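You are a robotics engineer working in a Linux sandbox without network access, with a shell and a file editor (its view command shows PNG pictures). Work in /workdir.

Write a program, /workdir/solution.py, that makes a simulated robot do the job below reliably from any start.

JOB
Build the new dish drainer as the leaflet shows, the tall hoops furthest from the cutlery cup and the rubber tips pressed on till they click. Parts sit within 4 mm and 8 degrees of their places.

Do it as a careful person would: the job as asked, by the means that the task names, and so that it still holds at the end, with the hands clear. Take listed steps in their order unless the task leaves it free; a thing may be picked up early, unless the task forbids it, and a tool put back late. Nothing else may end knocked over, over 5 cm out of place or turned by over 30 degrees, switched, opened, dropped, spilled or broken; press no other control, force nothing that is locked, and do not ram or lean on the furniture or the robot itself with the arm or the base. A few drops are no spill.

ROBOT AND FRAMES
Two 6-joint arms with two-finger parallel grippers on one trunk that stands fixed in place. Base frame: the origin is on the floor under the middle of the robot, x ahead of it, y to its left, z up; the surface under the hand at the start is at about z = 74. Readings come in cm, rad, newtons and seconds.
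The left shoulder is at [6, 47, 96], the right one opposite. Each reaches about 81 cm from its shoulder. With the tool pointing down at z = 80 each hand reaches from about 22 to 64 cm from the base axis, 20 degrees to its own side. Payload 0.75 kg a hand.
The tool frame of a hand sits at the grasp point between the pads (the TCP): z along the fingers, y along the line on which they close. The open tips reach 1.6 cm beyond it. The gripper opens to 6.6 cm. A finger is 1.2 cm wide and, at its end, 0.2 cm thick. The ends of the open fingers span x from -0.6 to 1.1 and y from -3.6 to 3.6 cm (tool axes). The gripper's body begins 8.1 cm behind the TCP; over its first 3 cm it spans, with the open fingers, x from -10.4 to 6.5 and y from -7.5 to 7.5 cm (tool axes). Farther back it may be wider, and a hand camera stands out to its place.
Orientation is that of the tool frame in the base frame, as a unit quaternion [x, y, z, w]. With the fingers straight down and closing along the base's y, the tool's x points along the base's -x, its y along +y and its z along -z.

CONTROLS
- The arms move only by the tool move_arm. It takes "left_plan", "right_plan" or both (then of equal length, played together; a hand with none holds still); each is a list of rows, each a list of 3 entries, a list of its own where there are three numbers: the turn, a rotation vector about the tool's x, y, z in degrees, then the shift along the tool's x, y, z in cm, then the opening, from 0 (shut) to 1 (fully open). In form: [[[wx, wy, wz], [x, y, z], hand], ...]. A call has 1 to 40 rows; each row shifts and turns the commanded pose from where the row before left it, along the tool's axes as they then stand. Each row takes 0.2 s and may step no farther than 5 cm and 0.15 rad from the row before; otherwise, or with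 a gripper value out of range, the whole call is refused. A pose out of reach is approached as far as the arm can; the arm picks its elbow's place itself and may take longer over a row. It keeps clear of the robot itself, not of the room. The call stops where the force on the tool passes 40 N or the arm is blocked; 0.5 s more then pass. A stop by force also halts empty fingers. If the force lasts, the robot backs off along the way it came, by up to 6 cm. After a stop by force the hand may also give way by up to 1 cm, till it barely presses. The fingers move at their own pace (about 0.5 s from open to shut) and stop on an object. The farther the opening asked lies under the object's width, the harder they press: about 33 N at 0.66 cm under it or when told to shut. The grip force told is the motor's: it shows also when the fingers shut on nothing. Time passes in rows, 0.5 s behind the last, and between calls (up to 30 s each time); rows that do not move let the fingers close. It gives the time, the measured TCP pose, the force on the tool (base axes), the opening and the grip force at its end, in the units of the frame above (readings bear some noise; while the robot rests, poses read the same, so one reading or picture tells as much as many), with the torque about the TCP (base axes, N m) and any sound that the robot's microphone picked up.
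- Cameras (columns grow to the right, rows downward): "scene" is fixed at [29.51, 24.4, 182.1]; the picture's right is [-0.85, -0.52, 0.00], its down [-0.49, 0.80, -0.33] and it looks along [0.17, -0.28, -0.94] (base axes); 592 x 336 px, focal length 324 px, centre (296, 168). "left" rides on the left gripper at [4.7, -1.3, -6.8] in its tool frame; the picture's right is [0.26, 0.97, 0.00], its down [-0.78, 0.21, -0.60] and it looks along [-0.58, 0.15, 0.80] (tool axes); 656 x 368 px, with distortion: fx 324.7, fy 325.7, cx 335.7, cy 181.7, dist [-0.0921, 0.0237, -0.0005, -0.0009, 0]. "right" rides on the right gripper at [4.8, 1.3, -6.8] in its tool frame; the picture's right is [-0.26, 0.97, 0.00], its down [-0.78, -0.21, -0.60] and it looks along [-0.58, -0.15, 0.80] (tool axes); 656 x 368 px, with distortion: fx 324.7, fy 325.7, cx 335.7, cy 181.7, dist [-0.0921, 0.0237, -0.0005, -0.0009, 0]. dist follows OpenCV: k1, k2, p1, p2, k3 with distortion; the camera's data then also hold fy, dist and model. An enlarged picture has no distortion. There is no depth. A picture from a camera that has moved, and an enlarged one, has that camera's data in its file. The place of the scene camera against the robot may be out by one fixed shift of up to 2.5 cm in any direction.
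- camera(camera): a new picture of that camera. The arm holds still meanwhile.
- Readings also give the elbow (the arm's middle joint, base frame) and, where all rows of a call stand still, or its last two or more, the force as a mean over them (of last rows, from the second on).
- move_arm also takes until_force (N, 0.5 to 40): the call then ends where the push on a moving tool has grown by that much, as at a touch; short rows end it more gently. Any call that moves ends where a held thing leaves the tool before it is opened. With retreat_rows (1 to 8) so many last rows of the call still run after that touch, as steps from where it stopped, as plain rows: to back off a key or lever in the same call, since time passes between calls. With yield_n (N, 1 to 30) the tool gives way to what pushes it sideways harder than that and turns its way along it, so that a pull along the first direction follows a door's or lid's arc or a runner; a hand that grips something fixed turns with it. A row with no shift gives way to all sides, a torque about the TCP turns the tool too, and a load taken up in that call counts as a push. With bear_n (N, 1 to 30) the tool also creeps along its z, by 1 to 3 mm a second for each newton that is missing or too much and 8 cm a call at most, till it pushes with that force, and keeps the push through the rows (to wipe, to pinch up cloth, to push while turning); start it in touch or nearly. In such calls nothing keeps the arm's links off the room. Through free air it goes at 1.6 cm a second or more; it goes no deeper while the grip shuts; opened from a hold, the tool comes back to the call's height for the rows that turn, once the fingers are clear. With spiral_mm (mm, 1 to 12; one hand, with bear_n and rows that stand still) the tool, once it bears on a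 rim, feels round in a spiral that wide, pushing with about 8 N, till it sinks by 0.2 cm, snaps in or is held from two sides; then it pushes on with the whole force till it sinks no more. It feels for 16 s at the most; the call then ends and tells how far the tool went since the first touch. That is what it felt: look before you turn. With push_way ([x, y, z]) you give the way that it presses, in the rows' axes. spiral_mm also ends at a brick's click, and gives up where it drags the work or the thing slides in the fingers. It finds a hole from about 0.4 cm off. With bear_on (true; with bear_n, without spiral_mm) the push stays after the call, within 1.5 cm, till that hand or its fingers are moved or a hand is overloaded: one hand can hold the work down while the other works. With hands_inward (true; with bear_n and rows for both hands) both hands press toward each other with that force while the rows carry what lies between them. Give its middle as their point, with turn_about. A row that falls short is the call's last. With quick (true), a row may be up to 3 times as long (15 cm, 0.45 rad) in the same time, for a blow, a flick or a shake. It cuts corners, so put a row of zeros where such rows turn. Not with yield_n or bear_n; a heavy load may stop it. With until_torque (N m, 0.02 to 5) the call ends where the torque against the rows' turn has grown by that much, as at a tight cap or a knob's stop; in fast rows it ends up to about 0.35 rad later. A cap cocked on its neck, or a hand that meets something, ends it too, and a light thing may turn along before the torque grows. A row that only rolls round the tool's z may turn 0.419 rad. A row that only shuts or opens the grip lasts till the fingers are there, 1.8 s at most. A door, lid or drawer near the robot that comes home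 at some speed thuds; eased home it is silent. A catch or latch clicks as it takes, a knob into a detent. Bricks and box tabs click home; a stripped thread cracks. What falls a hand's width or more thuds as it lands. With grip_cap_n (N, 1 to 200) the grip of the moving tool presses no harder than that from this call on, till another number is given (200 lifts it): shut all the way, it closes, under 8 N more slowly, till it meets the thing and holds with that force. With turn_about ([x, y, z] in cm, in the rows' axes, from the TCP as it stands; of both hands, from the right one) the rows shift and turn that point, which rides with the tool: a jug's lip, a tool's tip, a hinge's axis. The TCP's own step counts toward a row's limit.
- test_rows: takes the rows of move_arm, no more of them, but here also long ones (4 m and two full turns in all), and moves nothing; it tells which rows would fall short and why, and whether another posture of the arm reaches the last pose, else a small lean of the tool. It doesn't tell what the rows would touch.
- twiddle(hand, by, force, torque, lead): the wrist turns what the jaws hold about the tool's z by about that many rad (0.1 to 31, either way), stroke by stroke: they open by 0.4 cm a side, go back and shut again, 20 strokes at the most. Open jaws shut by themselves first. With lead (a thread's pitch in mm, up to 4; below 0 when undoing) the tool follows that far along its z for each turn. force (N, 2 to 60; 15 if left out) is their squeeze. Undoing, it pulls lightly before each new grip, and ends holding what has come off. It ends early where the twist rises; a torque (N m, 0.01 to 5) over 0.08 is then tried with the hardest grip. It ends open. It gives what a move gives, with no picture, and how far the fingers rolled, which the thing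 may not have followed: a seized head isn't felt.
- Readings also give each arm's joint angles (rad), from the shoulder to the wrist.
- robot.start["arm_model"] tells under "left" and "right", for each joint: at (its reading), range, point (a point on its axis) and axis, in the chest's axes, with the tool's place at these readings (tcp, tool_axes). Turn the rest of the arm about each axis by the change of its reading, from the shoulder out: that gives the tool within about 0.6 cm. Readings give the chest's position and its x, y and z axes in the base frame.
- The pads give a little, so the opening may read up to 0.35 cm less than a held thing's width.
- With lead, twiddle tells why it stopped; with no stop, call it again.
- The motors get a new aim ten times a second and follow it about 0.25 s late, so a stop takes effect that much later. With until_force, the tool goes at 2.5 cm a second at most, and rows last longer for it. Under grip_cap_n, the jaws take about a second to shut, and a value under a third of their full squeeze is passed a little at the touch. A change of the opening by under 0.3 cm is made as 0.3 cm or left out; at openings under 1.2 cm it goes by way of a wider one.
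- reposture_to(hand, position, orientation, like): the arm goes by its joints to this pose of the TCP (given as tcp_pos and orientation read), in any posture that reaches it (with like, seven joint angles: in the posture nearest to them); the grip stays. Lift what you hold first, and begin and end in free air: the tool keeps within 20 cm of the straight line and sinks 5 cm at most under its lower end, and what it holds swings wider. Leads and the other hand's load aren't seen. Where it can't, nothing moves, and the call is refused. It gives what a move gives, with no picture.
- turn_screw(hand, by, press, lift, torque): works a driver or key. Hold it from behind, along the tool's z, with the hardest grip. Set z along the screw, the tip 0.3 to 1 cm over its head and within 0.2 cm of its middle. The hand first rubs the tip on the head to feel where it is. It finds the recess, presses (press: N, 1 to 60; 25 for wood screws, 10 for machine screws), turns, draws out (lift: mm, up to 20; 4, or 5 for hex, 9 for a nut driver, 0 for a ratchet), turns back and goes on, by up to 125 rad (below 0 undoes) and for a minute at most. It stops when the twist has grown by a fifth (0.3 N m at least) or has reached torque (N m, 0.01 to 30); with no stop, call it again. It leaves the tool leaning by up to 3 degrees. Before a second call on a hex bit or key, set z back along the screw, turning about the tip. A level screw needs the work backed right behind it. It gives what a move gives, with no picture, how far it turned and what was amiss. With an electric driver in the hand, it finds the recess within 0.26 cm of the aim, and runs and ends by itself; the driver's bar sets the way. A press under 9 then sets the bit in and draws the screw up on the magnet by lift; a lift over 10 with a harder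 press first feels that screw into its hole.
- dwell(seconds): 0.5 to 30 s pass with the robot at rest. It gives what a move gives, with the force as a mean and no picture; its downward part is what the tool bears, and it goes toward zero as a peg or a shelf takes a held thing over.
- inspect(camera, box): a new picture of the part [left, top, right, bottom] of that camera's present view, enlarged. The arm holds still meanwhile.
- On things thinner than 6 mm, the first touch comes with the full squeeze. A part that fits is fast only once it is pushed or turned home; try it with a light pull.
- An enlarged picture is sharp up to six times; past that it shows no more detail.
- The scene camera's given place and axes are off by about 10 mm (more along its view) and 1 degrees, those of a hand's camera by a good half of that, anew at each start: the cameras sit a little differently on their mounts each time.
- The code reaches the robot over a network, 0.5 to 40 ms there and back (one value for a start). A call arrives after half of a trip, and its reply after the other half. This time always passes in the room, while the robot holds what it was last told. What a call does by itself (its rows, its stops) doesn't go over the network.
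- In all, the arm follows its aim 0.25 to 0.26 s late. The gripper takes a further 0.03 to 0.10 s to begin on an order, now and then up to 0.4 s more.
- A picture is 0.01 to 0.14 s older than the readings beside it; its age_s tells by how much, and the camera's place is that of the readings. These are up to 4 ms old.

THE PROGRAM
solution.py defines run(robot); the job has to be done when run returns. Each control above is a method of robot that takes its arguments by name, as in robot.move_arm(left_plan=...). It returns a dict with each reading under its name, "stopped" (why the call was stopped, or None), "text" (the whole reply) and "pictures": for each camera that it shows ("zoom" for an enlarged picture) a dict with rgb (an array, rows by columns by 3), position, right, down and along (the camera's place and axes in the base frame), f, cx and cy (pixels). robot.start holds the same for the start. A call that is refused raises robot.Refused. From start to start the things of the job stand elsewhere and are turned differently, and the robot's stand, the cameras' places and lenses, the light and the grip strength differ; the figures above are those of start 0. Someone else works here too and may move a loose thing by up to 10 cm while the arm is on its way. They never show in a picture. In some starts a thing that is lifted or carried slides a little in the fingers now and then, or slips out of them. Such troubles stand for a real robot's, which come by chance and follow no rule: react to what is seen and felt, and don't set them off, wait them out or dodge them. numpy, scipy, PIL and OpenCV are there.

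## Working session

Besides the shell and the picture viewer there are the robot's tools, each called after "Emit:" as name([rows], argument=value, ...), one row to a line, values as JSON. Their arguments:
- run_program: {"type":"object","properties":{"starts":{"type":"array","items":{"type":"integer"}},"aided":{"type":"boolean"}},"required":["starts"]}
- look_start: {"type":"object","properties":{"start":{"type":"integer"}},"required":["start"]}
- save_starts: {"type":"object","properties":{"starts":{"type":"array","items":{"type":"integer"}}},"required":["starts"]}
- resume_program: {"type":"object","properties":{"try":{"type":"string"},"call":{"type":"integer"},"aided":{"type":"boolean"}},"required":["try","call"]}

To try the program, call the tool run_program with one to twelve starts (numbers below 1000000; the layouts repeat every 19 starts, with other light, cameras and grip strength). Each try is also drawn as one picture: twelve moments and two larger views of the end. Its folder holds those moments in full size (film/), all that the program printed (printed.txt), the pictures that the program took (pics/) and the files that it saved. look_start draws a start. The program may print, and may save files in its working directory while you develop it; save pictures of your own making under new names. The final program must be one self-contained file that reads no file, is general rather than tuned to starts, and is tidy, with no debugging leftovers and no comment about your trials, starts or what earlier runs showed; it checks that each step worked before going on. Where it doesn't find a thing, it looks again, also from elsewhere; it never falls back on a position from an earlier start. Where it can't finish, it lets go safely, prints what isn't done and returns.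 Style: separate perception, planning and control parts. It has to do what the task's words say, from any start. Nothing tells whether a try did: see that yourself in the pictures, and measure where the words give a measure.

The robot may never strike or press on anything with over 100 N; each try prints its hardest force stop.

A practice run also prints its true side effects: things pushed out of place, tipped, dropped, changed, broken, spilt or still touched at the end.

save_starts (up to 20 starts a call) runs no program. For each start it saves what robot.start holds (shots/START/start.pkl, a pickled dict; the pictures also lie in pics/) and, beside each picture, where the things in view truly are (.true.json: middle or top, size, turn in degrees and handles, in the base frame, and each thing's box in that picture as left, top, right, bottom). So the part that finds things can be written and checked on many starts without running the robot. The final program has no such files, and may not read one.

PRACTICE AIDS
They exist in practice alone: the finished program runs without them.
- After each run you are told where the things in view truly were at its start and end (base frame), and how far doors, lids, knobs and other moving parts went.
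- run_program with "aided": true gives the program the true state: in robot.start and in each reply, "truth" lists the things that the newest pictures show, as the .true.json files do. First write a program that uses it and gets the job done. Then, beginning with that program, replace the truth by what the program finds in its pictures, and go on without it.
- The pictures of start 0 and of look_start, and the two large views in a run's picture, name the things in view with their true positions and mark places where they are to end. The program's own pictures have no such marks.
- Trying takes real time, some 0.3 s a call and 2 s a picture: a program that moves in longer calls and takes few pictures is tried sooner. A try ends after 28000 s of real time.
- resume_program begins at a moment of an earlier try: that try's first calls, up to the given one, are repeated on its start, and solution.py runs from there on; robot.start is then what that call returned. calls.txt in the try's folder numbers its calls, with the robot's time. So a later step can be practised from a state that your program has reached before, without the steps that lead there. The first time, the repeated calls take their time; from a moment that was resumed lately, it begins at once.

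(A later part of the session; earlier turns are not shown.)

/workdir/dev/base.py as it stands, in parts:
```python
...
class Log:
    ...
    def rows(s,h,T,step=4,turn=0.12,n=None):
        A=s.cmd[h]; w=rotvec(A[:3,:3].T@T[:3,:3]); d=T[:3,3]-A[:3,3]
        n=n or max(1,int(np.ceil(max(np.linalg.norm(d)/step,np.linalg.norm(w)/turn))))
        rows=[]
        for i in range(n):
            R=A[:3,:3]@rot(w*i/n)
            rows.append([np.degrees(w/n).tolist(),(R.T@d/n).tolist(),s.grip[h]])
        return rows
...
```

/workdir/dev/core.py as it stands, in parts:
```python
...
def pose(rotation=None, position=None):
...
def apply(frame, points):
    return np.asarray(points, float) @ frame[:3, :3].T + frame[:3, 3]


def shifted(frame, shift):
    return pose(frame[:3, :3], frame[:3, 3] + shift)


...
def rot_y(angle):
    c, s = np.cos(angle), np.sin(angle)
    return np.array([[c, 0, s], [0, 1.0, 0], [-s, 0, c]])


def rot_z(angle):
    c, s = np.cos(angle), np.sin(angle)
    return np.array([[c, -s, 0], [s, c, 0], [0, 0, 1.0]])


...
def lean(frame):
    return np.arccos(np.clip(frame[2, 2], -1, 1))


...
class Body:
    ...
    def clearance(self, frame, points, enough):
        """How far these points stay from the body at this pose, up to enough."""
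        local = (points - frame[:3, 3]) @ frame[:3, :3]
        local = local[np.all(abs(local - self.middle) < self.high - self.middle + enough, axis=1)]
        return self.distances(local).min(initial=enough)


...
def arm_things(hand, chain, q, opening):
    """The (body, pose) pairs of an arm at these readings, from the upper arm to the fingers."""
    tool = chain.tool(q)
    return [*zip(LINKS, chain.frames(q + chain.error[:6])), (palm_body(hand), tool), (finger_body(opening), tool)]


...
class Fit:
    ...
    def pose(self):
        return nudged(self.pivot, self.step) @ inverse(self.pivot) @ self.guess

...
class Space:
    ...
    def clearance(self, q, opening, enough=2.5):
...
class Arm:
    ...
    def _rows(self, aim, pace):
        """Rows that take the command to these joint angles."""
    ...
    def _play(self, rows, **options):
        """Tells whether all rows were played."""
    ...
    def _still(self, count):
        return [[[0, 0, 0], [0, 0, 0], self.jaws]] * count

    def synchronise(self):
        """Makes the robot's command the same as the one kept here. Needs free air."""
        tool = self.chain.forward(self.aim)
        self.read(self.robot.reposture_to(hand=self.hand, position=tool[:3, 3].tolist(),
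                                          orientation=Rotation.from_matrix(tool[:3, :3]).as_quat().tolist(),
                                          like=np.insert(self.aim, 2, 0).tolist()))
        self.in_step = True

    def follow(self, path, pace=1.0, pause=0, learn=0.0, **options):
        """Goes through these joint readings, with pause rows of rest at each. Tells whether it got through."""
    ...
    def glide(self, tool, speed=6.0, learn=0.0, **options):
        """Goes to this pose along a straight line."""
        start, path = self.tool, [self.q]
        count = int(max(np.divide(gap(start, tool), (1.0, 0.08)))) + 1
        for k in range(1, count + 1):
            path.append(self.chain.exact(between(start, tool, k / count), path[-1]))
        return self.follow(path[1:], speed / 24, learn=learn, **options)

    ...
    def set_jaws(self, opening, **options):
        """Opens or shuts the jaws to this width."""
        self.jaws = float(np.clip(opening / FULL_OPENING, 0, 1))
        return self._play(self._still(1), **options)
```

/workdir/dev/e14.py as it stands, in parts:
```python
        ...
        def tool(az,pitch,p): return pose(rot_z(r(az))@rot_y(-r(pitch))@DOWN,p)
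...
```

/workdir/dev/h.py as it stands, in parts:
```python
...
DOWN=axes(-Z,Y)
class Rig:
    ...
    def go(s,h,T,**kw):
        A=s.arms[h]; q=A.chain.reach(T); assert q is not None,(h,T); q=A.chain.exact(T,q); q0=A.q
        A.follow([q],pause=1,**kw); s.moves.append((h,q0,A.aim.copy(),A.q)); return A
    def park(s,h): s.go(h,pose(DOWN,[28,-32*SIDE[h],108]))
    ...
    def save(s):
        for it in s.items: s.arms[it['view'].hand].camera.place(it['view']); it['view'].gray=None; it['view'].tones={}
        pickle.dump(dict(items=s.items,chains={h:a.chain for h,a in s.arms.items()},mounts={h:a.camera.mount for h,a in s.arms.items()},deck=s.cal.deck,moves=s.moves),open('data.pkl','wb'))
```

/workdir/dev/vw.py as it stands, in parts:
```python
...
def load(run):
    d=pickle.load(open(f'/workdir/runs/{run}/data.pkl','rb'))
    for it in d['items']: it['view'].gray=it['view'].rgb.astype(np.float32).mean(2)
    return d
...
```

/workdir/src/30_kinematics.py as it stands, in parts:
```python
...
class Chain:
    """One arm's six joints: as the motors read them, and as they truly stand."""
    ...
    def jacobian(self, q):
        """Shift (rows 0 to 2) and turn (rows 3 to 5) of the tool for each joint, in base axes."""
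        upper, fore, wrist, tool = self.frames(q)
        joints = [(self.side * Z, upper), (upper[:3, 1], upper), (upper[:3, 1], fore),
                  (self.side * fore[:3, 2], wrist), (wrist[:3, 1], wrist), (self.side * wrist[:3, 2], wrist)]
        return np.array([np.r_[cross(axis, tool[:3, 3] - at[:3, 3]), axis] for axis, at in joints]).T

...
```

Emit:
resume_program(try="015_start5", call=164)

```text
start 5: the program ran to its end; ended at 262 s after 0 calls; force stops 0; side effects: drainer dish is still touched; picture: runs/017_start5/film.png
truly, at the start (base frame, cm): drainer deck middle [40.9, -3.0, 75.5], turned -91.0 degrees; tall plate hoop middle [50.0, 40.0, 79.3], turned -90.0 degrees; tall plate hoop middle [34.7, 31.3, 79.3], turned -90.0 degrees; tall plate hoop middle [50.1, 31.4, 79.3], turned -90.0 degrees; tall plate hoop middle [34.6, 39.9, 79.3], turned -90.0 degrees; low saucer hoop middle [50.0, 35.7, 77.6], turned -90.0 degrees; low saucer hoop middle [34.7, 27.0, 77.6], turned -90.0 degrees; low saucer hoop middle [50.1, 27.1, 77.6], turned -90.0 degrees; low saucer hoop middle [34.6, 35.6, 77.6], turned -90.0 degrees; beech drainer handle middle [50.1, 22.8, 77.4], turned -90.0 degrees; beech drainer handle middle [34.7, 22.7, 77.4], turned -90.0 degrees; beech glass post middle [52.2, -28.9, 80.4], turned -93.0 degrees; beech glass post middle [51.9, -34.4, 80.4], turned -93.0 degrees; beech glass post middle [51.7, -39.9, 80.4], turned -93.0 degrees; black cutlery cup middle [39.8, -30.3, 78.4], turned -93.0 degrees; teal cutlery divider middle [44.7, -42.6, 79.3], turned -93.0 degrees
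truly, at the end (base frame, cm): drainer deck middle [40.9, -3.0, 75.5], turned -91.0 degrees; tall plate hoop middle [50.0, 40.0, 79.3], turned -90.0 degrees; tall plate hoop middle [34.7, 31.3, 79.3], turned -90.0 degrees; tall plate hoop middle [50.1, 31.4, 79.3], turned -90.0 degrees; tall plate hoop middle [34.6, 39.9, 79.3], turned -90.0 degrees; low saucer hoop middle [50.0, 35.7, 77.6], turned -90.0 degrees; low saucer hoop middle [34.7, 27.0, 77.6], turned -90.0 degrees; low saucer hoop middle [50.1, 27.1, 77.6], turned -90.0 degrees; low saucer hoop middle [34.6, 35.6, 77.6], turned -90.0 degrees; beech drainer handle middle [50.1, 22.8, 77.4], turned -90.0 degrees; beech drainer handle middle [34.7, 22.7, 77.4], turned -90.0 degrees; beech glass post middle [49.3, -6.7, 81.5], turned -76.0 degrees; beech glass post middle [51.9, -34.4, 80.4], turned -93.0 degrees; beech glass post middle [51.7, -39.9, 80.4], turned -93.0 degrees; black cutlery cup middle [39.8, -30.3, 78.4], turned -93.0 degrees; teal cutlery divider middle [44.7, -42.6, 79.3], turned -93.0 degrees
clock: 262.4
left_joint angles: [1.196, 0.866, 0.0, 0.857, -0.468, 1.052, 0.658]
left hand out of reach, approached as far as the arm can: row 1 (row 1: the arm would meet the other arm; short by 0.3 cm and 0.035 rad)
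right_joint angles: [0.67, 0.71, 0.0, 1.368, 0.07, 1.084, 2.365]
left joints allow a turn about the tool's z of: [0.0, -2.269]
the right forearm leant on something, up to 4 N
{'stopped': None, 'clock': 262.4, 'left hand out of reach, approached as far as the arm can': 'row 1 (row 1: the arm would meet the other arm; short by 0.3 cm and 0.035 rad)', "left joints allow a turn about the tool's z of": [0.0, -2.269], 'the right forearm leant on something, up to 4 N': '', 'chest position': [0.0, -0.01, 96.0], 'chest axes': [[1.0, 0.0, 0.0], [0.0, 1.0, 0.0], [0.0, 0.0, 1.0]]}
```

```bash
cd /workdir
cat > solution.py <<'E'
import sys; sys.path.insert(0,'/workdir/dev')
from h import *
def run(robot):
    sys.stdout=open('log.txt','w',buffering=1)
    R=Rig(robot); A=R.arms['right']; R.park('left'); R.park('right'); r=np.radians; rows=[]
    def log(): rows.append(np.r_[A.aim,A.q,A.reply['right_contact_force'],A.reply['right_torque']])
    A.set_jaws(0)
    for az,pitch,roll in ((45,0,0),(45,40,0),(0,35,0),(100,35,0),(45,30,80)):
        T=pose(rot_z(r(az))@rot_y(-r(pitch))@DOWN@rot_z(r(roll)),[38,-12,86]); R.go('right',T); 
        A.glide(shifted(T,[0,0,-12]),3,until_force=8); A.synchronise(); q0=A.q; J=A.chain.jacobian(q0); J[:3]/=100
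        for F in ([0,0,-6],[0,0,-12],[2,0,-16],[0,2,-18],[-2,-2,-20],[0,0,-10]):
            A._play(A._rows(q0+J[:3].T@F/np.array([200,200,200,30,30,30]),.3)+A._still(3)); log(); print(F,A.reply['right_contact_force'],(A.tool[:3,3]-A.chain.tool(q0)[:3,3]),A.reply['stopped'],'reach' in A.reply['text'])
        A.follow([q0]); A.glide(T); A.synchronise()
    np.save('k.npy',rows); pickle.dump(A.chain,open('c.pkl','wb'))
E
```

```text
(no output)
```

Emit:
run_program(starts=[5])

```text
start 5: the program crashed; ended at 27 s after 17 calls; force stops 0; side effects: none; picture: runs/018_start5/film.png
truly, at the start (base frame, cm): drainer deck middle [40.9, -3.0, 75.5], turned -91.0 degrees; tall plate hoop middle [50.0, 40.0, 79.3], turned -90.0 degrees; tall plate hoop middle [34.7, 31.3, 79.3], turned -90.0 degrees; tall plate hoop middle [50.1, 31.4, 79.3], turned -90.0 degrees; tall plate hoop middle [34.6, 39.9, 79.3], turned -90.0 degrees; low saucer hoop middle [50.0, 35.7, 77.6], turned -90.0 degrees; low saucer hoop middle [34.7, 27.0, 77.6], turned -90.0 degrees; low saucer hoop middle [50.1, 27.1, 77.6], turned -90.0 degrees; low saucer hoop middle [34.6, 35.6, 77.6], turned -90.0 degrees; beech drainer handle middle [50.1, 22.8, 77.4], turned -90.0 degrees; beech drainer handle middle [34.7, 22.7, 77.4], turned -90.0 degrees; beech glass post middle [52.2, -28.9, 80.4], turned -93.0 degrees; beech glass post middle [51.9, -34.4, 80.4], turned -93.0 degrees; beech glass post middle [51.7, -39.9, 80.4], turned -93.0 degrees; black cutlery cup middle [39.8, -30.3, 78.4], turned -93.0 degrees; teal cutlery divider middle [44.7, -42.6, 79.3], turned -93.0 degrees
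truly, at the end (base frame, cm): drainer deck middle [40.9, -3.0, 75.5], turned -91.0 degrees; tall plate hoop middle [50.0, 40.0, 79.3], turned -90.0 degrees; tall plate hoop middle [34.7, 31.3, 79.3], turned -90.0 degrees; tall plate hoop middle [50.1, 31.4, 79.3], turned -90.0 degrees; tall plate hoop middle [34.6, 39.9, 79.3], turned -90.0 degrees; low saucer hoop middle [50.0, 35.7, 77.6], turned -90.0 degrees; low saucer hoop middle [34.7, 27.0, 77.6], turned -90.0 degrees; low saucer hoop middle [50.1, 27.1, 77.6], turned -90.0 degrees; low saucer hoop middle [34.6, 35.6, 77.6], turned -90.0 degrees; beech drainer handle middle [50.1, 22.8, 77.4], turned -90.0 degrees; beech drainer handle middle [34.7, 22.7, 77.4], turned -90.0 degrees; beech glass post middle [52.2, -28.9, 80.4], turned -93.0 degrees; beech glass post middle [51.9, -34.4, 80.4], turned -93.0 degrees; beech glass post middle [51.7, -39.9, 80.4], turned -93.0 degrees; black cutlery cup middle [39.8, -30.3, 78.4], turned -93.0 degrees; teal cutlery divider middle [44.7, -42.6, 79.3], turned -93.0 degrees
Traceback (most recent call last):
  File "solution.py", line 9, in run
    T=pose(rot_z(r(az))@rot_y(-r(pitch))@DOWN@rot_z(r(roll)),[38,-12,86]); R.go('right',T);
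                                                                           ~~~~^^^^^^^^^^^
  File "/workdir/dev/h.py", line 11, in go
    A=s.arms[h]; q=A.chain.reach(T); assert q is not None,(h,T); q=A.chain.exact(T,q); q0=A.q
                                            ^^^^^^^^^^^^^
AssertionError: ('right', array([[ -0.54,  -0.71,   0.45,  38.  ],
       [ -0.54,   0.71,   0.45, -12.  ],
       [ -0.64,   0.  ,  -0.77,  86.  ],
       [  0.  ,   0.  ,   0.  ,   1.  ]]))
```

```bash
cd /workdir && cat runs/018_start5/log.txt; python3 - <<'E'
import sys; sys.path.insert(0,'dev')
from vw import *
k=np.load('runs/018_start5/k.npy'); c=pickle.load(open('runs/018_start5/c.pkl','rb'))
tau=[];dq=[];ld=[]
for r in k:
    J=c.jacobian(r[6:12]); J[:3]/=100; tau.append(-J.T@r[12:]); dq.append(r[:6]-r[6:12]); ld.append(c.load(r[6:12]))
tau=np.array(tau);dq=np.array(dq);ld=np.array(ld)
for j in range(6):
    M=np.c_[dq[:,j],ld[:,j]]; s=np.linalg.lstsq(M,tau[:,j],rcond=None)[0]; print(j,s,np.std(tau[:,j]-M@s),np.ptp(tau[:,j]))
st=pickle.load(open('shots/5/start.pkl','rb'))
L=Chain('left',st);Rr=Chain('right',st)
a=arm_things('left',L,np.array([1.196,0.866,0.857,-0.468,1.052,0.658]),6.6); b=arm_things('right',Rr,np.array([0.67,0.71,1.368,0.07,1.084,2.365]),.2)
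print(np.array([[x.clearance(f,apply(g,y.cloud),30) for y,g in b] for x,f in a]))
E
```

```text
[0, 0, -6] [1.0, 1.9, 13.4] [-0.08 -0.1  -0.36] None False
[0, 0, -12] [3.2, 4.4, 19.7] [-0.07 -0.11 -0.37] None False
[2, 0, -16] [-2.4, -0.5, 24.4] [-0.07 -0.11 -0.37] None False
[0, 2, -18] [-0.7, -2.9, 27.9] [-0.07 -0.11 -0.37] None False
[-2, -2, -20] [-1.2, -1.3, 25.2] [-0.07 -0.12 -0.36] None False
[0, 0, -10] [-2.3, -2.0, 16.8] [-0.08 -0.11 -0.36] None FalseTraceback (most recent call last):
  File "<stdin>", line 3, in <module>
    fid = stack.enter_context(open(os.fspath(file), "rb"))
                              ~~~~^^^^^^^^^^^^^^^^^^^^^^^
FileNotFoundError: [Errno 2] No such file or directory: 'runs/018_start5/k.npy'
```

```bash
cd /workdir && sed -i 's/((45,0,0),(45,40,0),(0,35,0),(100,35,0),(45,30,80))/((45,0,0),(45,20,0),(-20,35,0),(120,35,0),(200,25,160),(120,35,70))/; s/T=pose(rot_z(r(az))\(.*\); R.go(.right.,T); /T=pose(rot_z(r(az))\1\n        if A.chain.reach(shifted(T,[0,0,-10]),.05) is None or A.chain.reach(T,.05) is None: continue\n        R.go("right",T)/; s/\[38,-12,86\]/[36,-13,86]/; s/\[0,0,-12\],\[2,0,-16\],\[0,2,-18\],\[-2,-2,-20\]/[0,0,-12],[2,0,-16],[0,2,-14],[-2,-2,-16]/' solution.py && sed -n 8,12p solution.py
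```

```text
    for az,pitch,roll in ((45,0,0),(45,20,0),(-20,35,0),(120,35,0),(200,25,160),(120,35,70)):
        T=pose(rot_z(r(az))@rot_y(-r(pitch))@DOWN@rot_z(r(roll)),[36,-13,86])
        if A.chain.reach(shifted(T,[0,0,-10]),.05) is None or A.chain.reach(T,.05) is None: continue
        R.go("right",T)
        A.glide(shifted(T,[0,0,-12]),3,until_force=8); A.synchronise(); q0=A.q; J=A.chain.jacobian(q0); J[:3]/=100
```

Emit:
run_program(starts=[5])

```text
start 5: the program ran to its end; ended at 131 s after 77 calls; force stops 0; side effects: none; picture: runs/019_start5/film.png
truly, at the start (base frame, cm): drainer deck middle [40.9, -3.0, 75.5], turned -91.0 degrees; tall plate hoop middle [50.0, 40.0, 79.3], turned -90.0 degrees; tall plate hoop middle [34.7, 31.3, 79.3], turned -90.0 degrees; tall plate hoop middle [50.1, 31.4, 79.3], turned -90.0 degrees; tall plate hoop middle [34.6, 39.9, 79.3], turned -90.0 degrees; low saucer hoop middle [50.0, 35.7, 77.6], turned -90.0 degrees; low saucer hoop middle [34.7, 27.0, 77.6], turned -90.0 degrees; low saucer hoop middle [50.1, 27.1, 77.6], turned -90.0 degrees; low saucer hoop middle [34.6, 35.6, 77.6], turned -90.0 degrees; beech drainer handle middle [50.1, 22.8, 77.4], turned -90.0 degrees; beech drainer handle middle [34.7, 22.7, 77.4], turned -90.0 degrees; beech glass post middle [52.2, -28.9, 80.4], turned -93.0 degrees; beech glass post middle [51.9, -34.4, 80.4], turned -93.0 degrees; beech glass post middle [51.7, -39.9, 80.4], turned -93.0 degrees; black cutlery cup middle [39.8, -30.3, 78.4], turned -93.0 degrees; teal cutlery divider middle [44.7, -42.6, 79.3], turned -93.0 degrees
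truly, at the end (base frame, cm): drainer deck middle [40.9, -3.0, 75.5], turned -91.0 degrees; tall plate hoop middle [50.0, 40.0, 79.3], turned -90.0 degrees; tall plate hoop middle [34.7, 31.3, 79.3], turned -90.0 degrees; tall plate hoop middle [50.1, 31.4, 79.3], turned -90.0 degrees; tall plate hoop middle [34.6, 39.9, 79.3], turned -90.0 degrees; low saucer hoop middle [50.0, 35.7, 77.6], turned -90.0 degrees; low saucer hoop middle [34.7, 27.0, 77.6], turned -90.0 degrees; low saucer hoop middle [50.1, 27.1, 77.6], turned -90.0 degrees; low saucer hoop middle [34.6, 35.6, 77.6], turned -90.0 degrees; beech drainer handle middle [50.1, 22.8, 77.4], turned -90.0 degrees; beech drainer handle middle [34.7, 22.7, 77.4], turned -90.0 degrees; beech glass post middle [52.2, -28.9, 80.4], turned -93.0 degrees; beech glass post middle [51.9, -34.4, 80.4], turned -93.0 degrees; beech glass post middle [51.7, -39.9, 80.4], turned -93.0 degrees; black cutlery cup middle [39.8, -30.3, 78.4], turned -93.0 degrees; teal cutlery divider middle [44.7, -42.6, 79.3], turned -93.0 degrees
```

```bash
cd /workdir && cat runs/019_start5/log.txt | awk 'NR%6==3||NR%6==2'; python3 - <<'E'
import sys; sys.path.insert(0,'dev')
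from vw import *
k=np.load('runs/019_start5/k.npy'); c=pickle.load(open('runs/019_start5/c.pkl','rb'))
tau=[];dq=[];ld=[]
for r in k:
    J=c.jacobian(r[6:12]); J[:3]/=100; tau.append(-J.T@r[12:]); dq.append(r[:6]-r[6:12]); ld.append(c.load(r[6:12]))
tau=np.array(tau);dq=np.array(dq);ld=np.array(ld)
for j in range(6):
    M=np.c_[dq[:,j],ld[:,j]]; s=np.linalg.lstsq(M,tau[:,j],rcond=None)[0]; print(j,s,np.std(tau[:,j]-M@s),np.ptp(tau[:,j]))
st=pickle.load(open('shots/5/start.pkl','rb'))
L=Chain('left',st);Rr=Chain('right',st)
a=arm_things('left',L,np.array([1.196,0.866,0.857,-0.468,1.052,0.658]),6.6); b=arm_things('right',Rr,np.array([0.67,0.71,1.368,0.07,1.084,2.365]),.2)
print(np.array([[x.clearance(f,apply(g,y.cloud),30) for y,g in b] for x,f in a]))
E
```

```text
[0, 0, -12] [-0.5, 0.0, 24.1] [ 0.02 -0.03 -0.01] None False
[2, 0, -16] [-1.7, -0.8, 28.6] [ 0.04 -0.02 -0.03] None False
[0, 0, -12] [0.2, -1.6, 17.7] [ 0.01  0.01 -0.01] None False
[2, 0, -16] [2.7, 4.9, 23.5] [ 0.02  0.02 -0.02] None False
[0, 0, -12] [0.2, 1.1, 16.4] [-0.38 -0.27 -0.93] None False
[2, 0, -16] [-1.7, 0.6, 19.2] [-0.37 -0.27 -0.93] None False
[0, 0, -12] [2.5, 2.2, 23.0] [ 0.02 -0.01 -0.03] None False
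[2, 0, -16] [-4.9, -3.0, 32.5] [ 0.02 -0.   -0.05] None False
[0, 0, -12] [-4.1, -4.3, 25.4] [ 0.09  0.02 -0.07] None False
[2, 0, -16] [-4.2, -3.1, 33.8] [ 0.09  0.04 -0.1 ] None False
[0, 0, -12] [2.0, -0.1, 26.2] [ 0.03 -0.02 -0.04] None False
[2, 0, -16] [-2.2, -2.5, 32.3] [ 0.03 -0.01 -0.05] None False
0 [76.29  0.  ] 0.3704398093773718 1.7376627195233587
1 [223.76   3.41] 0.8031412857548317 11.123773156536453
2 [199.68   2.66] 1.1328491576288233 8.30004741572843
3 [42.29  1.59] 0.18932707675008478 4.861356639553046
4 [70.46  1.56] 0.490501109472162 7.663195087975867
5 [5.96 0.  ] 0.10876277000845558 0.48446939710613246
[[30.   28.31 27.95 30.   30.  ]
 [15.25  9.79 10.56 11.91 15.91]
 [18.56  5.91  6.38 12.99 17.9 ]
 [11.31 -0.16  0.75  7.09 11.7 ]
 [14.7   1.92  2.26  1.47  4.61]]
```

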